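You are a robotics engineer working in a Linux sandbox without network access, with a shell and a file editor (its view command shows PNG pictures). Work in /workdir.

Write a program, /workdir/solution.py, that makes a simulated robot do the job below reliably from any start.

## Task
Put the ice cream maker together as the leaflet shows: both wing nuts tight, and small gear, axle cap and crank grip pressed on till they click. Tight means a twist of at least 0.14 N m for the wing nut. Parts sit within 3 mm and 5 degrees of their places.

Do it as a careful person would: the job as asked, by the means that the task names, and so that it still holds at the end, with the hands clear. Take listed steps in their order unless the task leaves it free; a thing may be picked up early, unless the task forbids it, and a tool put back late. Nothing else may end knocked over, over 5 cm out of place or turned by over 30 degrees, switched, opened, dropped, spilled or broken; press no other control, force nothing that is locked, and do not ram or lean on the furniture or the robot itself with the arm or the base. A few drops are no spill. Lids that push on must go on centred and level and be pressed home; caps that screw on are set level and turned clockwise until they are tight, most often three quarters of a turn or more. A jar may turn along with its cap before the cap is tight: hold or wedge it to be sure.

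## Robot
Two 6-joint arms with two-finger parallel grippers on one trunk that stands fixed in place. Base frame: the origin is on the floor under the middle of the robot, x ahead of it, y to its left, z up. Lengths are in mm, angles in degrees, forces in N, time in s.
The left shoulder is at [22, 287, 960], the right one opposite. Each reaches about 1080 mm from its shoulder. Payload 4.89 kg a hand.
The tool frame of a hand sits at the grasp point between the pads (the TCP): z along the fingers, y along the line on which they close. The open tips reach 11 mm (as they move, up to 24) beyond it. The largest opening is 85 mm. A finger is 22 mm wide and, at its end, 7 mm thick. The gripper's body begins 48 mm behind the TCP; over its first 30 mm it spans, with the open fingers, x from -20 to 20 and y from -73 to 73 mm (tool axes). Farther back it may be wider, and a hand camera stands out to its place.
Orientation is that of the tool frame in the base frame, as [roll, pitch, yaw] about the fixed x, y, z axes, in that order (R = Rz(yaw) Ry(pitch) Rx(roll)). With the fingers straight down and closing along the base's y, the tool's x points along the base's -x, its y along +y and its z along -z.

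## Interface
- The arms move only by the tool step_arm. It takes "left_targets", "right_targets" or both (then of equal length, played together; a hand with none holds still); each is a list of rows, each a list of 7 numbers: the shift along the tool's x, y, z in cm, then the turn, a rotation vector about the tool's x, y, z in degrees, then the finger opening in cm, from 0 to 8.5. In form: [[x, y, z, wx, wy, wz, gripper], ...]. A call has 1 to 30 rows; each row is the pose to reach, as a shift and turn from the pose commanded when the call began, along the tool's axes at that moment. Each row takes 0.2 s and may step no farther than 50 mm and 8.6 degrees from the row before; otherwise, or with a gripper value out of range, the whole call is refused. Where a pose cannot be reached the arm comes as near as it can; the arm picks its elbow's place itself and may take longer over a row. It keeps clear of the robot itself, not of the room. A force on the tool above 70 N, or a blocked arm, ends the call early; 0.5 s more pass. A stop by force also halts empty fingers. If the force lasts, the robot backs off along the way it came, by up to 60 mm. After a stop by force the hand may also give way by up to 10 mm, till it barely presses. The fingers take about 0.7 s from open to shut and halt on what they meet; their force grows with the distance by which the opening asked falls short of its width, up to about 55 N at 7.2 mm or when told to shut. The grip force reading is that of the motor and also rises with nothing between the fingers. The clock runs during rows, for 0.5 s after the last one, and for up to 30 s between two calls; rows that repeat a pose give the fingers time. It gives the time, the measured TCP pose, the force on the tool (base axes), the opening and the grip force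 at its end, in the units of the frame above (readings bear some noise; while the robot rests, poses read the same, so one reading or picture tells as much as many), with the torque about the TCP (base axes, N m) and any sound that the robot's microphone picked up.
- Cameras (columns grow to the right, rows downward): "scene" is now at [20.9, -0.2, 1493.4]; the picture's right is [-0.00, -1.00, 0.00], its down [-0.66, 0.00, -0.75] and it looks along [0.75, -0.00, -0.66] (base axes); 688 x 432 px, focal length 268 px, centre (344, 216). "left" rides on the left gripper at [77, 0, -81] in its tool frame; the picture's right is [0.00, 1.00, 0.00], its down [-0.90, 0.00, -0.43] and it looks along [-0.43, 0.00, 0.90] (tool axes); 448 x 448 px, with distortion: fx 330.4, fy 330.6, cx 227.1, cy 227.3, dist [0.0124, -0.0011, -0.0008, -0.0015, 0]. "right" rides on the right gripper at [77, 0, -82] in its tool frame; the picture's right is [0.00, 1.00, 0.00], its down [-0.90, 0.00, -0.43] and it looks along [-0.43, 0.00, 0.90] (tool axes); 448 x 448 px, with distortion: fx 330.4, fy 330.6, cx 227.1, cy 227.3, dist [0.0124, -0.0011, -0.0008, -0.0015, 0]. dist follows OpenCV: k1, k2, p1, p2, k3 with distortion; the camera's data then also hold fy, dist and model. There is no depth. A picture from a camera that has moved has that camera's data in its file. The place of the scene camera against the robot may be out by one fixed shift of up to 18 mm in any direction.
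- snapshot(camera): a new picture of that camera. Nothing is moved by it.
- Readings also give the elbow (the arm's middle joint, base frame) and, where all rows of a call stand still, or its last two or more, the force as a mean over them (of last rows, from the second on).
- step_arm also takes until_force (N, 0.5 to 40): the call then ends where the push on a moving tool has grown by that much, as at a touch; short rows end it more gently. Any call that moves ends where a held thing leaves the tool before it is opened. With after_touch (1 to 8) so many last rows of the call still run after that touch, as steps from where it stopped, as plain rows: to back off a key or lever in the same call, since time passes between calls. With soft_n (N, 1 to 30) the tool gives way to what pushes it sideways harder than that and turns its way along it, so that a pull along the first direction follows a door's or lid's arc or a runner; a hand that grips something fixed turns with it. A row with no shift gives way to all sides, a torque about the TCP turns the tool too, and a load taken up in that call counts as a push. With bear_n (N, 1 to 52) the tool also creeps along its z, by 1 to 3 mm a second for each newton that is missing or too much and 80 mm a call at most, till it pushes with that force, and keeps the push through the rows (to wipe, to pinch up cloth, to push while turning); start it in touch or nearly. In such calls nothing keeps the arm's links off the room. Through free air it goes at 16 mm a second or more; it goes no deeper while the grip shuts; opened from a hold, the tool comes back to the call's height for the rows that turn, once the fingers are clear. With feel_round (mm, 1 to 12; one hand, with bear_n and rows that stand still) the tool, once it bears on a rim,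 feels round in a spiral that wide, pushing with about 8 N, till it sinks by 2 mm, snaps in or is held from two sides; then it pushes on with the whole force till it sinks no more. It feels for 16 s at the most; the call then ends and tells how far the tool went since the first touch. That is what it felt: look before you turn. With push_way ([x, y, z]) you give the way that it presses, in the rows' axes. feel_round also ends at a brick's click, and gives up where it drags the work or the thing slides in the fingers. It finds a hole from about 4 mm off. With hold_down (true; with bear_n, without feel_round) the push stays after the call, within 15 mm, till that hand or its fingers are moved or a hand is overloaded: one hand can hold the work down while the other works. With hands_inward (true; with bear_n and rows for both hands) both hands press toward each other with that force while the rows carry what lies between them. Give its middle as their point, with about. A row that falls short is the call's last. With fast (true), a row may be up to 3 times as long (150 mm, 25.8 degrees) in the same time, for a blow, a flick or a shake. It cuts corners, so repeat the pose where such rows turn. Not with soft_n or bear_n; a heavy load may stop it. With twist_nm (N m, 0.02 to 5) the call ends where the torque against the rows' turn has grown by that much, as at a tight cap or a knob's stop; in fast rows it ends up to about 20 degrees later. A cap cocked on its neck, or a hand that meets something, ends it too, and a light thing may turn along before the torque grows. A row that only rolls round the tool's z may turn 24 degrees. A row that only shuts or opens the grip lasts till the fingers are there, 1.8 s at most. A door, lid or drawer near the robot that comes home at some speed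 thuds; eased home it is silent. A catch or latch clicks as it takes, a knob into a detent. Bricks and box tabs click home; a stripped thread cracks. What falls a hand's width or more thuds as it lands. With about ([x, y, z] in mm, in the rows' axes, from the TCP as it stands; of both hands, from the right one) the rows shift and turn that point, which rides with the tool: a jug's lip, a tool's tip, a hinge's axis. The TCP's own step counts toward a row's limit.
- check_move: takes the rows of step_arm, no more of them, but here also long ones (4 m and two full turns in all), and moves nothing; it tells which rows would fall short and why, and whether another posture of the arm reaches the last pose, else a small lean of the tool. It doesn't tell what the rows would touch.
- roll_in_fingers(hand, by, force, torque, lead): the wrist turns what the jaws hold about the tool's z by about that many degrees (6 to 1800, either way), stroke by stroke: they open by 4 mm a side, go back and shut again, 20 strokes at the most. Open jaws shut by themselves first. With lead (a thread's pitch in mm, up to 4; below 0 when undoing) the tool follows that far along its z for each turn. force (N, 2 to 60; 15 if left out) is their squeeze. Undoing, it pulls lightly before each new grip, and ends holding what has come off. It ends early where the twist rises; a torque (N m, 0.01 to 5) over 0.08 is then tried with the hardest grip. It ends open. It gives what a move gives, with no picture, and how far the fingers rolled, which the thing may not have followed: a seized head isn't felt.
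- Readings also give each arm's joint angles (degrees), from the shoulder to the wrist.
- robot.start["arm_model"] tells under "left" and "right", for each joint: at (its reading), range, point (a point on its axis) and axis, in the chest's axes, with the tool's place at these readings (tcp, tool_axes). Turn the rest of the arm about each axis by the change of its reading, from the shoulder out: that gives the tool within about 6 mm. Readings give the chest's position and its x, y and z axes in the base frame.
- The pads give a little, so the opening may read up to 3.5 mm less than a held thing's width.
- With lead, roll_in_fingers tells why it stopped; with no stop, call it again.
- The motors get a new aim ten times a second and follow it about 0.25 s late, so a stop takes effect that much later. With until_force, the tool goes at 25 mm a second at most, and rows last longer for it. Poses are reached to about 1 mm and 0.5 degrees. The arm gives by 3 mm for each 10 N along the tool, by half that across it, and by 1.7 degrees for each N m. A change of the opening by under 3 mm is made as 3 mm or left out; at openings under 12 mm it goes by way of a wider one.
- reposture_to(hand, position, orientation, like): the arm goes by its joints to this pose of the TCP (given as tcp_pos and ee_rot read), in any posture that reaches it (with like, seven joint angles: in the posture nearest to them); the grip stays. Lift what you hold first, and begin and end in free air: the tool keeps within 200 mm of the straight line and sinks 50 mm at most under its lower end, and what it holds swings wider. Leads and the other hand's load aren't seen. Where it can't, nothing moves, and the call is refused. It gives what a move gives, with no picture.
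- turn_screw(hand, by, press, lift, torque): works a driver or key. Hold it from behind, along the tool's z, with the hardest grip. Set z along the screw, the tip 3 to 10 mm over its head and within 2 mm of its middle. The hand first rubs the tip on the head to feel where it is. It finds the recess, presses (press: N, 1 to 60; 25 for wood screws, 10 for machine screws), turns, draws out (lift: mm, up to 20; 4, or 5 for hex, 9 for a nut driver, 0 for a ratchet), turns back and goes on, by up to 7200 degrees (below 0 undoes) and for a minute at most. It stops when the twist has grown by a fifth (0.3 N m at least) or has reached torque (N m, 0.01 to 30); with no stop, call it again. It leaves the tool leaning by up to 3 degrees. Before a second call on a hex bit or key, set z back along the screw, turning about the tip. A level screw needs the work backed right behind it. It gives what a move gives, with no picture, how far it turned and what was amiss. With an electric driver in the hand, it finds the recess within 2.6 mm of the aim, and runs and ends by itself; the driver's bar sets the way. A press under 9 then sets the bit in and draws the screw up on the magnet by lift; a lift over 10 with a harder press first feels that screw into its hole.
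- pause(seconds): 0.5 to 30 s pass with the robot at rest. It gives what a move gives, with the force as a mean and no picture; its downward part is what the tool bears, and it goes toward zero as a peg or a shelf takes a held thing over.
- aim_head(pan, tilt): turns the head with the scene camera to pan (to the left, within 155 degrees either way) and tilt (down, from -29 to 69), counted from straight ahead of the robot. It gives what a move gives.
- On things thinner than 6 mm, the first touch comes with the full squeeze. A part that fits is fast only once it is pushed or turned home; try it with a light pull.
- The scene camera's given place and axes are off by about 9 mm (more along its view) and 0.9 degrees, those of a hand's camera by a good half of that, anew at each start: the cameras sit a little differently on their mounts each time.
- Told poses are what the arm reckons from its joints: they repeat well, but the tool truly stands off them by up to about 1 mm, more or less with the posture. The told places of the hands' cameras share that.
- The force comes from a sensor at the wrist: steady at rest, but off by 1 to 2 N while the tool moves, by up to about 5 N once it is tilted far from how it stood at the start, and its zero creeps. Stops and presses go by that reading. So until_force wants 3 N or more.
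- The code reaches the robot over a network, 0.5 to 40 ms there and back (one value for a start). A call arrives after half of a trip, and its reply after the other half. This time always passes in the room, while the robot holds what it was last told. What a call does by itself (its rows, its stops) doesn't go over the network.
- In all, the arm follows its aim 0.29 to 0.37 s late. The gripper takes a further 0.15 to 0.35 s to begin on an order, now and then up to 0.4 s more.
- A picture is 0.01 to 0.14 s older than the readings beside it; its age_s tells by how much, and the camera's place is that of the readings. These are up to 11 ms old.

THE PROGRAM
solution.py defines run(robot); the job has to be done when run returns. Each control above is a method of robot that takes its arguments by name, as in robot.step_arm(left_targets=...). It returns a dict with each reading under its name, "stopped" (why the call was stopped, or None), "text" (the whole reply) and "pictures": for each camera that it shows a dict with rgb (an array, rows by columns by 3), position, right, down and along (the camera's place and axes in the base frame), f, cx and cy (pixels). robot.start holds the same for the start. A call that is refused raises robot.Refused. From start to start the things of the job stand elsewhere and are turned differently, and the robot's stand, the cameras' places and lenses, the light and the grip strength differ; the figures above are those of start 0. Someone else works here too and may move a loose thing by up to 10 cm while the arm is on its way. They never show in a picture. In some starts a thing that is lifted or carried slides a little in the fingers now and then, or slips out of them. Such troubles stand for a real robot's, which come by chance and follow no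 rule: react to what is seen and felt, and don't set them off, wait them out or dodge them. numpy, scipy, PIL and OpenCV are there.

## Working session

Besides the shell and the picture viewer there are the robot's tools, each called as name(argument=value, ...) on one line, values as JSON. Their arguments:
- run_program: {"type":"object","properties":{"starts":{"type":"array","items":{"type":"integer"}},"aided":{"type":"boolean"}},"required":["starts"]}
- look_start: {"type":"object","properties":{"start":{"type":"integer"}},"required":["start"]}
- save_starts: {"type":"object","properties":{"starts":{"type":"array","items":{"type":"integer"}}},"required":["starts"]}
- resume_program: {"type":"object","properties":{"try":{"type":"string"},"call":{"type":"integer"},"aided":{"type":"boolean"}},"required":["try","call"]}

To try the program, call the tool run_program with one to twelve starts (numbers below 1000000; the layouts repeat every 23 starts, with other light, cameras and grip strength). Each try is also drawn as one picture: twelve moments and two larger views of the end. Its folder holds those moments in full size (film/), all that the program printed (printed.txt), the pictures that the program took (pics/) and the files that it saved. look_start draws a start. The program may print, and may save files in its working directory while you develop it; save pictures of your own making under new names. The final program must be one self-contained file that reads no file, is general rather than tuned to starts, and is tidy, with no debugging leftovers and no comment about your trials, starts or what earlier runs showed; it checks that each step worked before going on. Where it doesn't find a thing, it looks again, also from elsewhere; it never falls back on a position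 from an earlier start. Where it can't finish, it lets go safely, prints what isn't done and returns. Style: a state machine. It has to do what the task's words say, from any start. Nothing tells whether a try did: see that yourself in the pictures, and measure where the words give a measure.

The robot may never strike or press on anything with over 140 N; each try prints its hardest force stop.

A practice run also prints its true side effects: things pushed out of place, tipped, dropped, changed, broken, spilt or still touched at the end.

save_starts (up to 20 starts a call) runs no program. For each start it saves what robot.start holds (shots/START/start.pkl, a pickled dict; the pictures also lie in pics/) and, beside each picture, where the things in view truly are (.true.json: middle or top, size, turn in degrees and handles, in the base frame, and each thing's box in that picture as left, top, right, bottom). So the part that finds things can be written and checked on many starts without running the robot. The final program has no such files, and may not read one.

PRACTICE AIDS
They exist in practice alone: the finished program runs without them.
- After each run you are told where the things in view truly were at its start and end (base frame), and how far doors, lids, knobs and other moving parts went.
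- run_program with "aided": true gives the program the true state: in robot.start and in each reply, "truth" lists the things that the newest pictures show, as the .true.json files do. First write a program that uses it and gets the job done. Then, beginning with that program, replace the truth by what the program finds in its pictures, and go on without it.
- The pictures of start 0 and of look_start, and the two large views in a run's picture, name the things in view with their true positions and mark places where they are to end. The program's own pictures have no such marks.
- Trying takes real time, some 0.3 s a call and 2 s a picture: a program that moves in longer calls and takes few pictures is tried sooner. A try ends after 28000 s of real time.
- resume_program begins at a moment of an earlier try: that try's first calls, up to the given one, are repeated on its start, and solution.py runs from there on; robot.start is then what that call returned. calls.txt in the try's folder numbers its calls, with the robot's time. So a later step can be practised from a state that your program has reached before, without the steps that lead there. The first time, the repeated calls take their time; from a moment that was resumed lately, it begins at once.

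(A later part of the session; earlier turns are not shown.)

```bash
cd /workdir && ls -la . src dev && wc -l src/*.py
```

```text
.:
total 68
drwxr-xr-x  8 agent agent  4096 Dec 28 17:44 .
drwxr-xr-x 22 root  root   4096 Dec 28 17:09 ..
drwxr-xr-x  2 agent agent  4096 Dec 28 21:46 dev
drwxr-xr-x  2 agent agent  4096 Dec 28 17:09 pics
drwxr-xr-x 43 agent agent  4096 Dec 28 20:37 runs
drwxr-xr-x 42 agent agent  4096 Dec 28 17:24 shots
-rw-r--r--  1 agent agent 26105 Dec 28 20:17 solution.py
drwxr-xr-x  2 agent agent  4096 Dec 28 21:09 src
drwxr-xr-x  3 agent agent  4096 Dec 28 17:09 start0

dev:
total 7068
drwxr-xr-x 2 agent agent    4096 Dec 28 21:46 .
drwxr-xr-x 8 agent agent    4096 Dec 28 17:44 ..
-rw-r--r-- 1 agent agent    1970 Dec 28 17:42 ba.py
-rw-r--r-- 1 agent agent    1690 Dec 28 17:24 base0.py
-rw-r--r-- 1 agent agent    3284 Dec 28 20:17 collect.py
-rw-r--r-- 1 agent agent    2001 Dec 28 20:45 data.py
-rw-r--r-- 1 agent agent    2877 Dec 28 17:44 g1.py
-rw-r--r-- 1 agent agent    2604 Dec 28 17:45 g2.py
-rw-r--r-- 1 agent agent    1003 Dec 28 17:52 g3.py
-rw-r--r-- 1 agent agent    2876 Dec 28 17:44 geo.py
-rw-r--r-- 1 agent agent     133 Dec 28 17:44 head.py
-rw-r--r-- 1 agent agent    5029 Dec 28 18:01 lib0.py
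-rw-r--r-- 1 agent agent 1229281 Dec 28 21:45 m.png
-rw-r--r-- 1 agent agent 1882505 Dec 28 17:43 m1.png
-rw-r--r-- 1 agent agent 4033388 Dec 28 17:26 m2.png
-rw-r--r-- 1 agent agent    1941 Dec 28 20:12 mock.py
-rw-r--r-- 1 agent agent     682 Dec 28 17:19 mont.py
-rw-r--r-- 1 agent agent     348 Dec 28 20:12 ns.py
-rw-r--r-- 1 agent agent     879 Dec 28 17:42 show.py
-rw-r--r-- 1 agent agent    1521 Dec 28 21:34 t_find.py
-rw-r--r-- 1 agent agent    1049 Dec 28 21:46 t_nut.py
-rw-r--r-- 1 agent agent     491 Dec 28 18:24 truth.py
-rw-r--r-- 1 agent agent    1393 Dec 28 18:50 x0.py

src:
total 72
drwxr-xr-x 2 agent agent  4096 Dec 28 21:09 .
drwxr-xr-x 8 agent agent  4096 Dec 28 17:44 ..
-rw-r--r-- 1 agent agent   636 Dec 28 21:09 00_head.py
-rw-r--r-- 1 agent agent   483 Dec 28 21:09 05_dev.py
-rw-r--r-- 1 agent agent  4889 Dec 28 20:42 10_geometry.py
-rw-r--r-- 1 agent agent  4203 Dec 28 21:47 20_shapes.py
-rw-r--r-- 1 agent agent  2036 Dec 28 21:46 25_parts.py
-rw-r--r-- 1 agent agent 11797 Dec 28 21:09 30_vision.py
-rw-r--r-- 1 agent agent  7673 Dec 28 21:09 40_arms.py
-rw-r--r-- 1 agent agent 12842 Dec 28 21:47 50_finding.py
   16 src/00_head.py
    5 src/05_dev.py
  146 src/10_geometry.py
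   73 src/20_shapes.py
   41 src/25_parts.py
  222 src/30_vision.py
  156 src/40_arms.py
  249 src/50_finding.py
  908 total
```

```bash
cd /workdir && cat src/00_head.py src/05_dev.py src/10_geometry.py src/20_shapes.py src/25_parts.py
```

```text
"""Puts the ice cream maker together with two arms.

The hand cameras survey the table, calibrate themselves from these pictures and find the parts by
fitting models to their outlines. A state machine then takes the parts in the leaflet's order: it
looks closely, plans a grasp, stands the part up first where need be, lines it up by sight, feels it
into place, screws or presses it fast and checks the result. Lengths are in mm, angles in degrees.
"""
import itertools
from collections import namedtuple
from operator import itemgetter

import cv2
import numpy as np
from scipy.spatial.transform import Rotation

first = itemgetter(0)
LOG = []  #DEV
def log(*a): LOG.append(' '.join(str(x.round(2) if isinstance(x, np.ndarray) else round(x, 2) if isinstance(x, float) else x) for x in a))  #DEV
def show(p): return '%s tilt %.1f yaw %.1f' % (p[:3, 3].round(1), tilt_of(p), heading(p[:3, 0]))  #DEV
def describe(t): return '%s tilt %.1f yaw %.1f roll %.0f' % (t.middle.round(1), tilt_of(t.pose), heading(t.pose[:3, 0]), np.degrees(np.arcsin(t.pose[2, 0])))  #DEV
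np.set_printoptions(suppress=True, linewidth=200)  #DEV
# ---------------------------------------------------------------- geometry

UP = np.array([0.0, 0.0, 1.0])


def unit(v):
    v = np.asarray(v, float)
    return v / np.maximum(np.linalg.norm(v, axis=-1, keepdims=True), 1e-12)


def dot(a, b):
    return np.sum(a * b, axis=-1)


def turn(axis, degrees):
    """Rotation matrix about an axis."""
    return Rotation.from_rotvec(unit(axis) * degrees, degrees=True).as_matrix()


def rotvec(matrix):
    return Rotation.from_matrix(matrix).as_rotvec(degrees=True)


def angle_between(a, b):
    return np.degrees(np.arccos(np.clip(unit(a) @ unit(b), -1, 1)))


def swing(a, b):
    """The shortest rotation that takes direction a to direction b."""
    axis = np.cross(a, b)
    if np.linalg.norm(axis) < 1e-9:
        axis = np.cross(a, (0.3, 0.5, 0.8))
    return turn(axis, angle_between(a, b))


def heading(v):
    return np.degrees(np.arctan2(v[1], v[0]))


def wrap(degrees, period=360.0):
    return (degrees + period / 2) % period - period / 2


def frame(position=(0, 0, 0), rotation=np.eye(3)):
    pose = np.eye(4)
    pose[:3, :3], pose[:3, 3] = rotation, position
    return pose


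def inverse(pose):
    return frame(-pose[:3, :3].T @ pose[:3, 3], pose[:3, :3].T)


def apply(pose, points):
    return np.asarray(points, float) @ pose[:3, :3].T + pose[:3, 3]


def shifted(pose, shift):
    return frame(pose[:3, 3] + shift, pose[:3, :3])


def turned(pose, rotation, about):
    return frame(about + rotation @ (pose[:3, 3] - about), rotation @ pose[:3, :3])


def tilt_of(pose):
    return angle_between(pose[:3, 2], UP)


def circle(radius, count=24):
    a = np.arange(count) * 2 * np.pi / count
    return radius * np.c_[np.cos(a), np.sin(a)]


def loft(rings, closed=False):
    """Vertices and triangles of the skin over rings of equally many points."""
    rings = np.asarray(rings, float)
    count, n = rings.shape[:2]
    i, j = np.arange(n), (np.arange(n) + 1) % n
    faces = []
    for k in range(count if closed else count - 1):
        a, b = k * n, (k + 1) % count * n
        faces += [np.c_[a + i, a + j, b + j], np.c_[a + i, b + j, b + i]]
    vertices = rings.reshape(-1, 3)
    if not closed:
        low, top = np.full(n, len(vertices)), (count - 1) * n
        faces += [np.c_[low, j, i], np.c_[low + 1, top + i, top + j]]
        vertices = np.vstack([vertices, rings[0].mean(0), rings[-1].mean(0)])
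    return vertices, np.vstack(faces)


def lathe(profile, at=(0, 0), closed=False, count=24):
    """A round solid from (radius, height) pairs that run up its outside."""
    return loft([np.c_[circle(r, count) + at, np.full(count, z)] for r, z in profile], closed)


def rod(radius, low, high, at=(0, 0), count=16):
    return lathe([(radius, low), (radius, high)], at, count=count)


def prism(outline, low, high, hub=None):
    """A solid over a counter-clockwise outline that is star-shaped about the hub or its mean."""
    vertices, faces = loft([np.c_[outline, np.full(len(outline), z)] for z in (low, high)])
    if hub is not None:
        vertices[-2:, :2] = hub
    return vertices, faces


def box(x, y, z):
    (x0, x1), (y0, y1) = sorted(x), sorted(y)
    return prism([(x0, y0), (x1, y0), (x1, y1), (x0, y1)], *z)


def placed(solid, pose):
    return apply(pose, solid[0]), solid[1]


class Shape:
    """A union of solids, with the edges that can show as lines in a picture."""

    def __init__(self, *solids):
        starts = np.cumsum([0] + [len(v) for v, _ in solids])
        self.vertices = np.vstack([v for v, _ in solids])
        self.faces = np.vstack([f + s for (_, f), s in zip(solids, starts)])
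        a, b, c = self.vertices[self.faces.T]
        self.normals = unit(np.cross(b - a, c - a))
        pairs = np.sort(np.vstack([self.faces[:, k] for k in ([0, 1], [1, 2], [2, 0])]), axis=1)
        order = np.lexsort(pairs.T)
        sides = (order % len(self.faces)).reshape(-1, 2)
        bend = np.einsum('ij,ij->i', *self.normals[sides.T])
        bent = bend < 0.9999
        self.edges, self.sides, self.sharp = pairs[order[::2]][bent], sides[bent], bend[bent] < 0.72
        self.middle = (self.vertices.min(0) + self.vertices.max(0)) / 2
        self.radius = np.linalg.norm(self.vertices - self.middle, axis=1).max()

    def skin(self, count=None):
        """Points spread over the surface, by default one to each square millimetre."""
        a, b, c = self.vertices[self.faces.T]
        area = np.cumsum(np.linalg.norm(np.cross(b - a, c - a), axis=1) / 2)
        k = np.arange(count or int(area[-1])) + 0.5
        face = np.searchsorted(area, k * area[-1] / len(k))
        out, across = np.sqrt(k * 0.7548777 % 1)[:, None], (k * 0.5698403 % 1)[:, None]
        return a[face] + out * (b - a)[face] + out * across * (c - b)[face]

    def facing(self, eye):
        return np.einsum('ij,ij->i', self.normals, eye - self.vertices[self.faces[:, 0]]) > 0
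# ---------------------------------------------------------------- the shapes of things
# Each stands as in the finished machine, its origin at its foot; the studs lie along y.

STUD_Y, AXLE_X, PIN_X = 73.5, 57.0, 31.0
BOARD_HEIGHT, DASHER_STAND, TUB_STAND = 9.0, (-65, 170, 0), (50, 0, 0)
WING = [(5.6, 0.6), (11.9, 3.9), (16.4, 12.2), (15.5, 15.8), (12.9, 17.9), (8, 15.2), (4.8, 8.6)]


def tube(outside, bore, count=24):
    return lathe(outside + [(bore, outside[-1][1]), (bore, outside[0][1])], closed=True, count=count)


def post(radius, low, high, at=(0, 0)):
    return lathe([(radius, low), (radius, high - 1), (radius - 1, high)], at, count=16)


def cog(count, root, tip, widths, phase=0.0):
    flank = np.c_[np.linspace(root, tip, 3), widths]
    tooth = np.vstack([flank * (1, -1), flank[::-1]])
    return prism(np.vstack([tooth @ turn(UP, phase + 360 * k / count)[:2, :2].T for k in range(count)]), 0, 10)


def both_ends(*solids):
    return [*solids, *[placed(solid, frame(rotation=turn(UP, 180))) for solid in solids]]


def fingertip(width):
    """How far the fingers reach beyond the tool's point at an opening."""
    return 24 - 13 * ((width - 10) / 75) ** 2


def fingers(width):
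    inner, tip = width / 2 - 0.6, fingertip(width) + 0.6
    side = [(inner, tip), (inner, -48), (inner + 30, -48), (inner + 15, tip - 36), (inner + 14.5, tip - 8),
            (inner + 8.5, tip)]
    edgewise = np.array([[0, 0, 1], [1, 0, 0], [0, 1, 0]])
    return Shape(*both_ends(placed(prism(side, -11.8, 11.8), frame(rotation=edgewise))))


def pad(inner, outer):
    """A slab of a wide-open finger's pad, in the tool's frame."""
    corner = np.array([5.75, 5.3]) + circle(5.25, 16)[:5]
    face = np.vstack([(11, -26.9), corner, corner[::-1] * (-1, 1), (-11, -26.9)])
    return placed(prism(face, inner, outer), frame(rotation=turn((1, 0, 0), 90)))


PADS = Shape(*both_ends(pad(42.7, 44), pad(44, 49.3)))
PAD_BACKS = Shape(*both_ends(box((-7, 7), (44.2, 58), (-26.8, 2)), box((-10, 8.5), (44.2, 75), (-40, -26.7))))
BOARD = Shape(box((-150, 150), (-420, 420), (-BOARD_HEIGHT, -0.05)), box((-142, 142), (-412, 412), (-0.05, 0)))
HOLDERS = Shape(*[box((x - 12, x + 12), (y - 5.2, y + 5.2), (0, 8)) for x, y in ((50, -185), (50, -275), (107, -230))],
                *[box((-65 + a, -65 + 3.4 * a), (y - 5, y + 5), (0, 40)) for a in (-2.5, 2.5) for y in (138, 202)],
                rod(9, 0, 4, (-65, 170)), rod(4.8, 0, 9, (-30, 280)))
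TUB = Shape(lathe([(71.6, 0), (78, 79), (69, 79), (63.5, 12)], count=48), tube([(47.5, 12), (47.5, 20)], 44.5, 48),
            *both_ends(box((-26.7, 26.7), (66.6, 82.3), (102.6, 107.5)), rod(3, 107.5, 130, (0, STUD_Y)),
                       box((-11, 11), (68, 81), (79, 102.6))))
CAN = Shape(lathe([(42.3, 0), (42.6, 77), (39.9, 78.2), (41.3, 2)], count=48), tube([(8.3, 2), (8.3, 8)], 5.5))
DASHER = Shape(post(4.8, 0, 121), *[box((-2, 2), (-36.5, 36.5), z) for z in ((5, 14), (29.5, 38), (53, 61.5))],
               *both_ends(box((-2, 2), (28.5, 36.5), (5, 61.5))))
COVER = Shape(tube([(40, 0), (40, 5.3), (44.3, 5.3), (44.3, 7.1), (11.7, 11.5), (11.7, 21.5)], 5, 48))
BRIDGE = Shape(prism([(-14, -87.7), (14, -87.7), (14, -20), (64.8, -12.5), (69.8, -7.8), (69.8, 7.8), (64.8, 12.5),
                      (14, 20), (14, 87.7), (-14, 87.7)], 0, 8.7, (0, 0)),
               *both_ends(box((14, 26.7), (63, 87.7), (0, 8.7)), box((-26.7, -14), (63, 87.7), (0, 8.7)),
                          rod(3.3, 0, 8.7, (0, STUD_Y))),
               rod(8.2, 0, 8.7), post(4.7, 8.7, 39, (AXLE_X, 0)))
NUT = Shape(tube([(7, 0), (7, 8.4)], 3, 16),
            *both_ends(placed(prism(WING, -1.35, 1.35), frame(rotation=turn((1, 0, 0), 90)))))
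BUSH = Shape(tube([(8, 0), (8, 7), (12, 7), (12, 17)], 5.1))
SPACER = Shape(tube([(12, 0), (12, 9)], 5.2))
GEAR = Shape(cog(10, 11.35, 17.75, (2.2, 2.1, 0.8)), rod(5, 0, 10))
WHEEL = Shape(cog(28, 38.4, 44.7, (2.73, 2.14, 0.75), 180 / 28), rod(5, 0, 10),
              *[rod(6.7, 0, 10, at) for at in circle(24, 6)[1:]], post(3.9, 10, 30, (PIN_X, 0)))
CAP = Shape(lathe([(9.1, 0), (9.1, 12.5), (5.5, 15.5)]))
GRIP = Shape(lathe([(8.5, 0), (7.8, 8), (10.7, 21), (11.3, 27), (9.5, 33), (4.5, 36)]), rod(4, 0, 10))
# ---------------------------------------------------------------- the kinds of parts

# Colours as logarithms against the mat's: middle and spread of red - green, blue - green and green.
COLOURS = {
    'mat': ((0.0, 0.0, -0.1), (0.04, 0.04, 0.3)),
    'white': ((0.16, 0.11, 0.05), (0.04, 0.05, 0.28)),
    'dark': ((0.22, 0.04, -1.0), (0.07, 0.09, 0.4)),
    'wood': ((0.34, -0.1, 0.05), (0.05, 0.09, 0.13)),
    'tan': ((0.41, -0.26, -0.15), (0.04, 0.1, 0.17)),
    'yellow': ((0.28, -0.26, 0.08), (0.04, 0.13, 0.12)),
    'brass': ((0.33, -0.75, -0.35), (0.1, 0.28, 0.3)),
    'orange': ((0.9, -0.9, -1.1), (0.12, 0.4, 0.45)),
    'red': ((0.95, 0.08, -0.55), (0.3, 0.1, 0.5)),
    'teal': ((-0.45, 0.16, -0.1), (0.2, 0.06, 0.3)),
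}

# A kind shows its colours best at level above the ground, and looks the same after a turn by period
# about its axis (0: after any turn). Its rests are the ways in which it can lie, as turns from standing.
Kind = namedtuple('Kind', 'name shape colours level period rests')
STANDING, UPSIDE_DOWN = np.eye(3), turn((1, 0, 0), 180)


def lying(tilt, roll=0):
    return turn((1, 0, 0), tilt) @ turn(UP, roll)


KINDS = {kind.name: kind for kind in [
    Kind('tub', TUB, ['orange'], 50, 180, [STANDING]),
    Kind('can', CAN, ['white', 'dark'], 78, 0, [STANDING]),
    Kind('dasher', DASHER, ['white'], 40, 180, [STANDING]),
    Kind('cover', COVER, ['white'], 7, 0, [STANDING]),
    Kind('bridge', BRIDGE, ['teal'], 14, 360, [STANDING]),
    Kind('wheel', WHEEL, ['red'], 8, 360, [STANDING]),
    Kind('gear', GEAR, ['yellow', 'brass'], 8, 36, [STANDING]),
    Kind('bush', BUSH, ['yellow', 'brass'], 12, 0, [STANDING, UPSIDE_DOWN, lying(70), lying(90)]),
    Kind('spacer', SPACER, ['dark'], 8, 0, [STANDING, lying(90)]),
    Kind('cap', CAP, ['white'], 11, 0, [STANDING, lying(90)]),
    Kind('grip', GRIP, ['wood', 'tan'], 15, 0, [STANDING, lying(86)]),
    Kind('nut', NUT, ['yellow', 'brass'], 7, 180,
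         [STANDING, lying(90), lying(90, 17), lying(90, -17), lying(121), lying(148)]),
]}
```

```bash
cd /workdir && cat src/30_vision.py src/40_arms.py
```

```text
# ---------------------------------------------------------------- pictures and outline fitting

def told_pose(picture):
    left, _, right = np.linalg.svd(np.c_[picture['right'], picture['down'], picture['along']])
    return frame(picture['position'], left @ right)


def look_up(image, pixels):
    return cv2.remap(image, pixels.astype(np.float32), None, cv2.INTER_LINEAR)


class View:
    """A picture with its camera's pose; blockers are (shape, pose) pairs that may hide things."""

    def __init__(self, picture, pose, tool=None, hand=()):
        self.picture, self.pose, self.tool, self.hand, self.blockers = picture, pose, tool, list(hand), list(hand)
        self.rgb, self.colours = np.asarray(picture['rgb'], np.float32), None
        self.focal = np.array([picture['f'], picture.get('fy', picture['f'])], float)
        self.centre = np.array([picture['cx'], picture['cy']], float)
        self.lens = np.array(picture.get('dist', np.zeros(5)), float)
        self.size = np.array(self.rgb.shape[1::-1])
        self.smooth = cv2.GaussianBlur(self.rgb, (0, 0), 0.6)
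        level = self.smooth.mean(axis=2, keepdims=True) + 40
        dx, dy = (cv2.Scharr(self.smooth, -1, *order) / (32 * level) for order in ((1, 0), (0, 1)))
        lines = np.stack([dot(dx, dx), dot(dx, dy), dot(dy, dy)], -1)
        self.lines = cv2.GaussianBlur(lines / (lines[..., :1] + lines[..., 2:] + 0.05 ** 2), (0, 0), 0.8)

    @property
    def eye(self):
        return self.pose[:3, 3]

    def project(self, points):
        """Pixels and depths of points in the base frame."""
        local = (np.asarray(points, float) - self.eye) @ self.pose[:3, :3]
        depth = np.maximum(local[..., 2], 1.0)
        x, y = local[..., 0] / depth, local[..., 1] / depth
        k1, k2, p1, p2, _ = self.lens
        near = x * x + y * y < 2
        r2 = near * (x * x + y * y)
        gain = 1 + r2 * (k1 + k2 * r2)
        u = x * gain + near * (2 * p1 * x * y + p2 * (r2 + 2 * x * x))
        v = y * gain + near * (2 * p2 * x * y + p1 * (r2 + 2 * y * y))
        return np.stack([u, v], -1) * self.focal + self.centre, depth

    def rays(self, pixels):
        """Directions through pixels, in the camera's axes."""
        matrix = np.array([[self.focal[0], 0, self.centre[0]], [0, self.focal[1], self.centre[1]], [0, 0, 1]])
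        flat = cv2.undistortPoints(np.asarray(pixels, float).reshape(-1, 1, 2), matrix, self.lens)[:, 0]
        return np.c_[flat, np.ones(len(flat))]

    def on_level(self, pixels, height):
        """Where the rays through pixels meet a level plane."""
        rays = self.rays(pixels) @ self.pose[:3, :3].T
        return self.eye + rays * ((height - self.eye[2]) / np.minimum(rays[:, 2], -1e-3))[:, None]

    def inside(self, pixels, margin=3):
        return np.all((pixels > margin) & (pixels < self.size - 1 - margin), axis=-1)

    def sample(self, pixels):
        return cv2.remap(self.smooth, pixels.astype(np.float32), None, cv2.INTER_CUBIC,
                         borderMode=cv2.BORDER_REPLICATE)

    def hidden(self, points, things):
        """Which points lie behind a face of the given (shape, pose) pairs."""
        rays = points - self.eye
        length = np.linalg.norm(rays, axis=1)
        rays = rays / length[:, None]
        covered = np.zeros(len(points), bool)
        for shape, pose in things:
            to_middle = apply(pose, shape.middle) - self.eye
            along = np.clip(rays @ to_middle, 0, length)
            close = np.linalg.norm(rays * along[:, None] - to_middle, axis=1) < shape.radius
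            close = np.flatnonzero(close & ~covered)
            if len(close) == 0:
                continue
            eye = apply(inverse(pose), self.eye)
            front = shape.facing(eye)
            a, b, c = shape.vertices[shape.faces[front].T] - eye
            local = rays[close] @ pose[:3, :3]
            ray, face = np.nonzero((local @ np.cross(a, b).T < 0) & (local @ np.cross(b, c).T < 0)
                                   & (local @ np.cross(c, a).T < 0))
            normal = shape.normals[front][face]
            reach = np.einsum('ij,ij->i', normal, a[face]) / np.einsum('ij,ij->i', normal, local[ray])
            covered[close[ray[reach < length[close[ray]] - 0.4]]] = True
        return covered

    def outline(self, shape, pose, count=160):
        """Points on the lines that a shape would show: places, pixels, normals in the picture."""
        front = shape.facing(apply(inverse(pose), self.eye))[shape.sides]
        lines = shape.edges[(front[:, 0] != front[:, 1]) | (shape.sharp & front[:, 0])]
        ends = apply(pose, shape.vertices)[lines]
        pixels, _ = self.project(ends)
        step = pixels[:, 1] - pixels[:, 0]
        length = np.clip(np.linalg.norm(step, axis=1), 1e-6, 500)
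        total = np.cumsum(length)
        count = int(min(count, total[-1] / 1.5)) + 1
        spot = (np.arange(count) + 0.5) * total[-1] / count
        line = np.searchsorted(total, spot)
        share = 1 - (total[line] - spot) / length[line]
        points = ends[line, 0] + share[:, None] * (ends[line, 1] - ends[line, 0])
        pixels, depth = self.project(points)
        keep = self.inside(pixels) & (depth > 20)
        keep[keep] = ~self.hidden(points[keep], [(shape, pose)] + self.blockers)
        return points[keep], pixels[keep], unit(step[line[keep]][:, ::-1] * (1, -1))

    def edge_profile(self, pixels, normals, reach):
        """Offsets along the normals, and how strongly a line runs across each offset."""
        offsets = np.arange(-2 * reach - 1, 2 * reach + 2) / 2
        spots = pixels[:, None] + offsets[:, None] * normals[:, None]
        side = normals[:, None, ::-1] * (0.8, -0.8)
        one, other = self.sample(spots + side), self.sample(spots - side)
        mean = (one + other) / 2
        across = np.linalg.norm(mean[:, 2:] - mean[:, :-2], axis=2)
        lengthwise = np.linalg.norm(one - other, axis=2)[:, 1:-1] / 1.6
        return offsets[1:-1], np.maximum(across - lengthwise, 0) / (mean[:, 1:-1].mean(axis=2) + 40)

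    def edges_near(self, pixels, normals, reach):
        """For each outline point, the offset of the likeliest edge and its trust from 0 to 1."""
        offsets, strength = self.edge_profile(pixels, normals, reach)
        before, here, after = strength[:, :-2], strength[:, 1:-1], strength[:, 2:]
        trust = (here >= before) * (here >= after) * here ** 2 / (here ** 2 + 0.07 ** 2)
        best = np.argmax(trust * here ** 0.3 * np.exp(-(offsets[1:-1] / reach) ** 2), axis=1)
        before, here, after, trust = (a[np.arange(len(best)), best] for a in (before, here, after, trust))
        nudge = 0.25 * (after - before) / np.maximum(2 * here - before - after, 1e-6)
        return offsets[1:-1][best] + np.clip(nudge, -0.25, 0.25), trust

    def gradient(self, points, normals):
        """How far each point's pixel goes along its normal for a shift of the point."""
        local = (points - self.eye) @ self.pose[:3, :3]
        slope = np.c_[normals, -np.einsum('ij,ij->i', normals, local[:, :2]) / local[:, 2]]
        return slope * (self.focal[0] / local[:, 2:]) @ self.pose[:3, :3].T


def nudged(pose, numbers, about):
    """A pose after a shift and a turn about a point, given as six numbers."""
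    return shifted(turned(pose, Rotation.from_rotvec(numbers[3:], degrees=True).as_matrix(), about), numbers[:3])


def sightings(view, shape, pose, reach, count):
    """Outline points, their offsets to the nearest edges, these edges' weights and the slopes."""
    points, pixels, normals = view.outline(shape, pose, count)
    if len(points) < 4:
        return np.zeros((0, 3)), np.zeros(0), np.zeros(0), np.zeros((0, 3))
    offsets, trust = view.edges_near(pixels, normals, reach)
    return points, offsets, trust * min(2, 80 / len(points)), view.gradient(points, normals)


def slopes(points, gradient, about):
    return np.c_[gradient, np.radians(np.cross(points - about, gradient))]


def robust_step(matrix, offsets, weights, stiffness, so_far, reach):
    """The least-squares step that heeds the edges that agree, against a spring to the first guess."""
    step = np.zeros(matrix.shape[1])
    for scale in np.geomspace(reach, reach / 4, 6):
        heed = weights / (1 + ((offsets - matrix @ step) / scale) ** 2)
        step = np.linalg.solve(matrix.T @ (matrix * heed[:, None]) + stiffness,
                               matrix.T @ (heed * offsets) - stiffness @ so_far)
    return step


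def fit(shape, pose, views, play, reaches=(4, 3, 2, 2), axes=np.eye(3), count=160):
    """Fits a pose to the edges in views; play is how far it may shift and turn along the axes."""
    basis = np.kron(np.eye(2), axes)
    stiffness, moved = basis @ np.diag(np.array(play, float) ** -2) @ basis.T, np.zeros(6)
    for reach in reaches:
        middle = apply(pose, shape.middle)
        seen = [sightings(view, shape, pose, reach, count) for view in views]
        points, offsets, weights, gradient = map(np.concatenate, zip(*seen))
        step = robust_step(slopes(points, gradient, middle), offsets, weights, stiffness, moved, reach)
        pose, moved = nudged(pose, step, middle), moved + step
    return pose


def agreement(shape, pose, views):
    """The share of a shape's lines that lie on edges in the views."""
    hits, count = 0.0, 12
    for view in views:
        points, pixels, normals = view.outline(shape, pose, 400)
        if len(points) > 3:
            offsets, trust = view.edges_near(pixels, normals, 2)
            hits, count = hits + trust @ np.exp(-offsets ** 2), count + len(points)
    return hits / count


def slide(shape, pose, views, shifts, count=60):
    """How well a shape's lines meet edges after each of many small shifts."""
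    total, seen = np.zeros(len(shifts)), 8
    for view in views:
        points, pixels, normals = view.outline(shape, pose, count)
        if len(points) < 4:
            continue
        xx, xy, yy = np.moveaxis(look_up(view.lines, view.project(points[:, None] + shifts)[0]), -1, 0)
        nx, ny = normals.T[..., None]
        total, seen = total + ((xx - yy) * (nx * nx - ny * ny) + 4 * xy * nx * ny).sum(axis=0), seen + len(points)
    return total / seen


def lattice(reach, step):
    """Shifts in a grid; reach holds the extents along x, y and z."""
    ticks = [np.arange(-(extent // step), extent // step + 1) * step for extent in reach]
    return np.stack(np.meshgrid(*ticks), -1).reshape(-1, 3).astype(float)


def calibrate(views):
    """How a camera truly sits against its told pose, from the open fingers in its pictures."""
    mounts = np.array([inverse(view.tool) @ told_pose(view.picture) for view in views])
    mount = frame(mounts[:, :3, 3].mean(axis=0), Rotation.from_matrix(mounts[:, :3, :3]).mean().as_matrix())
    still = View(dict(views[0].picture, rgb=16 * np.mean([np.sqrt(view.rgb) for view in views], axis=0)), mount)
    shifts = lattice((14, 14, 14), 1) * (1, 1, 2) @ mount[:3, :3].T
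    scores = np.concatenate([slide(PADS, np.eye(4), [still], some, 100) for some in np.array_split(shifts, 8)])
    fits = []
    for roll, along in itertools.product((-0.8, 0, 0.8), (-4, -2, 0, 2, 4)):
        pads = turned(frame(shifts[np.argmax(scores)] + (0, 0, along)), turn(mount[:3, 2], roll), PADS.middle)
        for reach in (8, 6, 4, 3, 2):
            still.blockers = [(PAD_BACKS, pads)]
            pads = fit(PADS, pads, [still], (8, 8, 8, 0.7, 0.7, 0.7), (reach, reach), count=400)
        fits.append((agreement(PADS, pads, [still]), pads))
    score, pads = max(fits, key=first)
    correction = inverse(mount) @ inverse(pads) @ mount
    log('calibrate', correction[:3, 3].round(1), rotvec(correction[:3, :3]).round(2), np.sort([f[0] for f in fits]).round(2))  #DEV
    return correction, score
# ---------------------------------------------------------------- the arms

UPPER_ARM, FOREARM, WRIST_SIDE, WRIST_LINK, HAND = 425.0, 392.0, 134.0, 100.0, 242.0
DOWNWARD = np.diag([-1.0, 1.0, -1.0])
WIDE_OPEN = 85.0


def tool_axes(azimuth, lean):
    """Fingers that lean from straight down toward an azimuth, the camera behind them."""
    return turn(UP, azimuth) @ turn((0, 1, 0), -lean) @ DOWNWARD


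def blend(start, end, share):
    spin = Rotation.from_rotvec(share * rotvec(start[:3, :3].T @ end[:3, :3]), degrees=True)
    return frame(start[:3, 3] + share * (end[:3, 3] - start[:3, 3]), start[:3, :3] @ spin.as_matrix())


def gap(one, other):
    """The distance and the angle between two poses."""
    return (np.linalg.norm(one[:3, 3] - other[:3, 3]), np.linalg.norm(rotvec(one[:3, :3].T @ other[:3, :3])))


class Link:
    """The connection to the robot, with its newest readings and the sounds that it has heard."""

    def __init__(self, robot):
        self.robot, self.readings, self.sounds = robot, robot.start, []

    def step(self, **arguments):
        self.readings = self.robot.step_arm(**arguments)
        self.sounds += [line for line in self.readings['text'].splitlines() if line.startswith('heard')]
        return self.readings['stopped']

    def heard(self, sound):
        return any(sound in line for line in self.sounds)


class Arm:
    """One arm: its kinematics, its plain moves and its camera."""

    def __init__(self, link, name):
        self.link, self.name = link, name
        start = link.robot.start
        self.base = np.add(start['chest position'], start['arm_model'][name]['point'][0])
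        self.side = np.sign(self.base[1])
        self.opening = min(self.width, WIDE_OPEN)
        self.mount = inverse(self.pose) @ told_pose(start['pictures'][name])
        self.correction = np.eye(4)
        self.load = None

    def reading(self, key):
        return np.array(self.link.readings[f'{self.name}_{key}'], float)

    @property
    def pose(self):
        return frame(self.reading('tcp_pos'), Rotation.from_euler('xyz', self.reading('ee_rot'), True).as_matrix())

    @property
    def width(self):
        return float(self.reading('width'))

    def solve(self, poses):
        """Joint angles for tool poses (NaN out of reach), and the middles of the two wrist housings."""
        x, z, hub = poses[..., :3, 0], poses[..., :3, 2], poses[..., :3, 3] - HAND * poses[..., :3, 2] - self.base
        radius = np.maximum(np.hypot(hub[..., 0], hub[..., 1]), WRIST_SIDE)
        azimuth = np.arctan2(hub[..., 1], hub[..., 0]) + self.side * np.arcsin(WRIST_SIDE / radius)
        out = np.stack([np.cos(azimuth), np.sin(azimuth), 0 * azimuth], -1)
        across = np.cross(UP, out)
        link = unit(np.cross(z, across))
        wrist = hub - WRIST_LINK * link
        far, high = dot(wrist, out), wrist[..., 2]
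        bend = (far ** 2 + high ** 2 - UPPER_ARM ** 2 - FOREARM ** 2) / (2 * UPPER_ARM * FOREARM)
        elbow = np.arccos(np.where(abs(bend) <= 1, bend, np.nan))
        shoulder = np.arctan2(far, high) - np.arctan2(FOREARM * np.sin(elbow), UPPER_ARM + FOREARM * bend)
        angles = [-self.side * azimuth, shoulder, elbow,
                  shoulder + elbow + np.arctan2(link[..., 2], dot(link, out)),
                  np.pi / 2 + self.side * np.arcsin(np.clip(dot(z, across), -1, 1)),
                  self.side * np.arctan2(dot(np.cross(link, x), z), -dot(link, x))]
        housings = np.stack([wrist, wrist + self.side * WRIST_SIDE * across], -2) + self.base
        return np.degrees(np.stack(angles, -1)), housings

    def pose_at(self, angles):
        azimuth, shoulder, elbow, pitch, swivel, roll = np.radians(angles)
        out = np.array([np.cos(azimuth), -self.side * np.sin(azimuth), 0])
        across, rise = np.cross(UP, out), pitch - shoulder - elbow
        link = np.cos(rise) * out + np.sin(rise) * UP
        z = np.sin(swivel) * np.cross(across, link) - self.side * np.cos(swivel) * across
        x = self.side * np.sin(roll) * np.cross(z, link) - np.cos(roll) * link
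        place = (self.base - self.side * WRIST_SIDE * across + WRIST_LINK * link + HAND * z
                 + UPPER_ARM * (np.sin(shoulder) * out + np.cos(shoulder) * UP)
                 + FOREARM * (np.sin(shoulder + elbow) * out + np.cos(shoulder + elbow) * UP))
        return frame(place, np.c_[x, np.cross(z, x), z])

    def strain(self, poses):
        """How awkward poses are for the arm: 0 when easy, infinite when out of reach."""
        _, shoulder, elbow, pitch, swivel, roll = np.moveaxis(self.solve(poses)[0], -1, 0)
        fits = ((elbow > 13) & (elbow < 150) & (shoulder < 100) & (abs(pitch - 105) < 150)
                & (abs(swivel - 90) < 62) & (abs(roll) < 167))
        return np.where(fits, np.maximum(34 - elbow, 0) ** 2 / 200 + (roll / 150) ** 2, np.inf)

    def follow(self, poses, **options):
        """Runs through poses, a row each, and tells why it was stopped, if it was."""
        start, poses = self.pose, list(poses)
        while poses:
            count = 1
            while count < min(len(poses), 30) and gap(start, poses[count])[1] < 135:
                count += 1
            steps = [inverse(start) @ pose for pose in poses[:count]]
            stopped = self.rows([[*step[:3, 3] / 10, *rotvec(step[:3, :3])] for step in steps], **options)
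            if stopped:
                return stopped
            start, poses = poses[count - 1], poses[count:]
        return None

    def rows(self, steps, **options):
        targets = [[float(value) for value in (*step, self.opening / 10)] for step in steps]
        return self.link.step(**{f'{self.name}_targets': targets}, **options)

    def line(self, start, end, pace=45.0):
        distance, angle = gap(start, end)
        count = int(max(distance / pace, angle / 7.8)) + 1
        return [blend(start, end, (k + 1) / count) for k in range(count)]

    def arc(self, start, end):
        """The poses along the way by the joints; none where an end is out of reach."""
        first, last = self.solve(np.array([start, end]))[0]
        if np.isnan(first + last).any():
            return None
        fine = [self.pose_at(angles) for angles in np.linspace(first, last, 13)]
        effort = np.cumsum([0] + [max(np.divide(gap(a, b), (44, 7.4))) + 1e-6 for a, b in zip(fine, fine[1:])])
        shares = np.interp(np.linspace(0, effort[-1], int(effort[-1]) + 2), effort, np.linspace(0, 1, 13))
        return [self.pose_at(first + share * (last - first)) for share in shares[1:]]

    def move(self, pose, pace=45.0, rest=1, **options):
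        return self.follow(self.line(self.pose, pose, pace) + [pose] * rest, **options)

    def settle(self, pose, within=0.3):
        """Corrects the last bit of a move."""
        for _ in range(3):
            distance, angle = gap(self.pose, pose)
            if distance < within and angle < within:
                break
            self.move(pose)

    def grip(self, opening):
        self.opening = float(np.clip(opening, 0, WIDE_OPEN))
        self.rows([np.zeros(6)] * 2)

    def photograph(self):
        picture = self.link.robot.snapshot(camera=self.name)['pictures'][self.name]
        return View(picture, told_pose(picture) @ self.correction, self.pose, [(fingers(self.width), self.pose)])

    def watching(self, spot, distance, azimuth, lean):
        """The tool pose from which the camera looks at a spot; lean is that of its line of sight."""
        camera = turn(UP, azimuth) @ turn((0, 1, 0), -lean) @ np.array([[0, 1, 0], [1, 0, 0], [0, 0, -1]])
        return frame(spot - distance * camera[:, 2], camera) @ inverse(self.mount)
```

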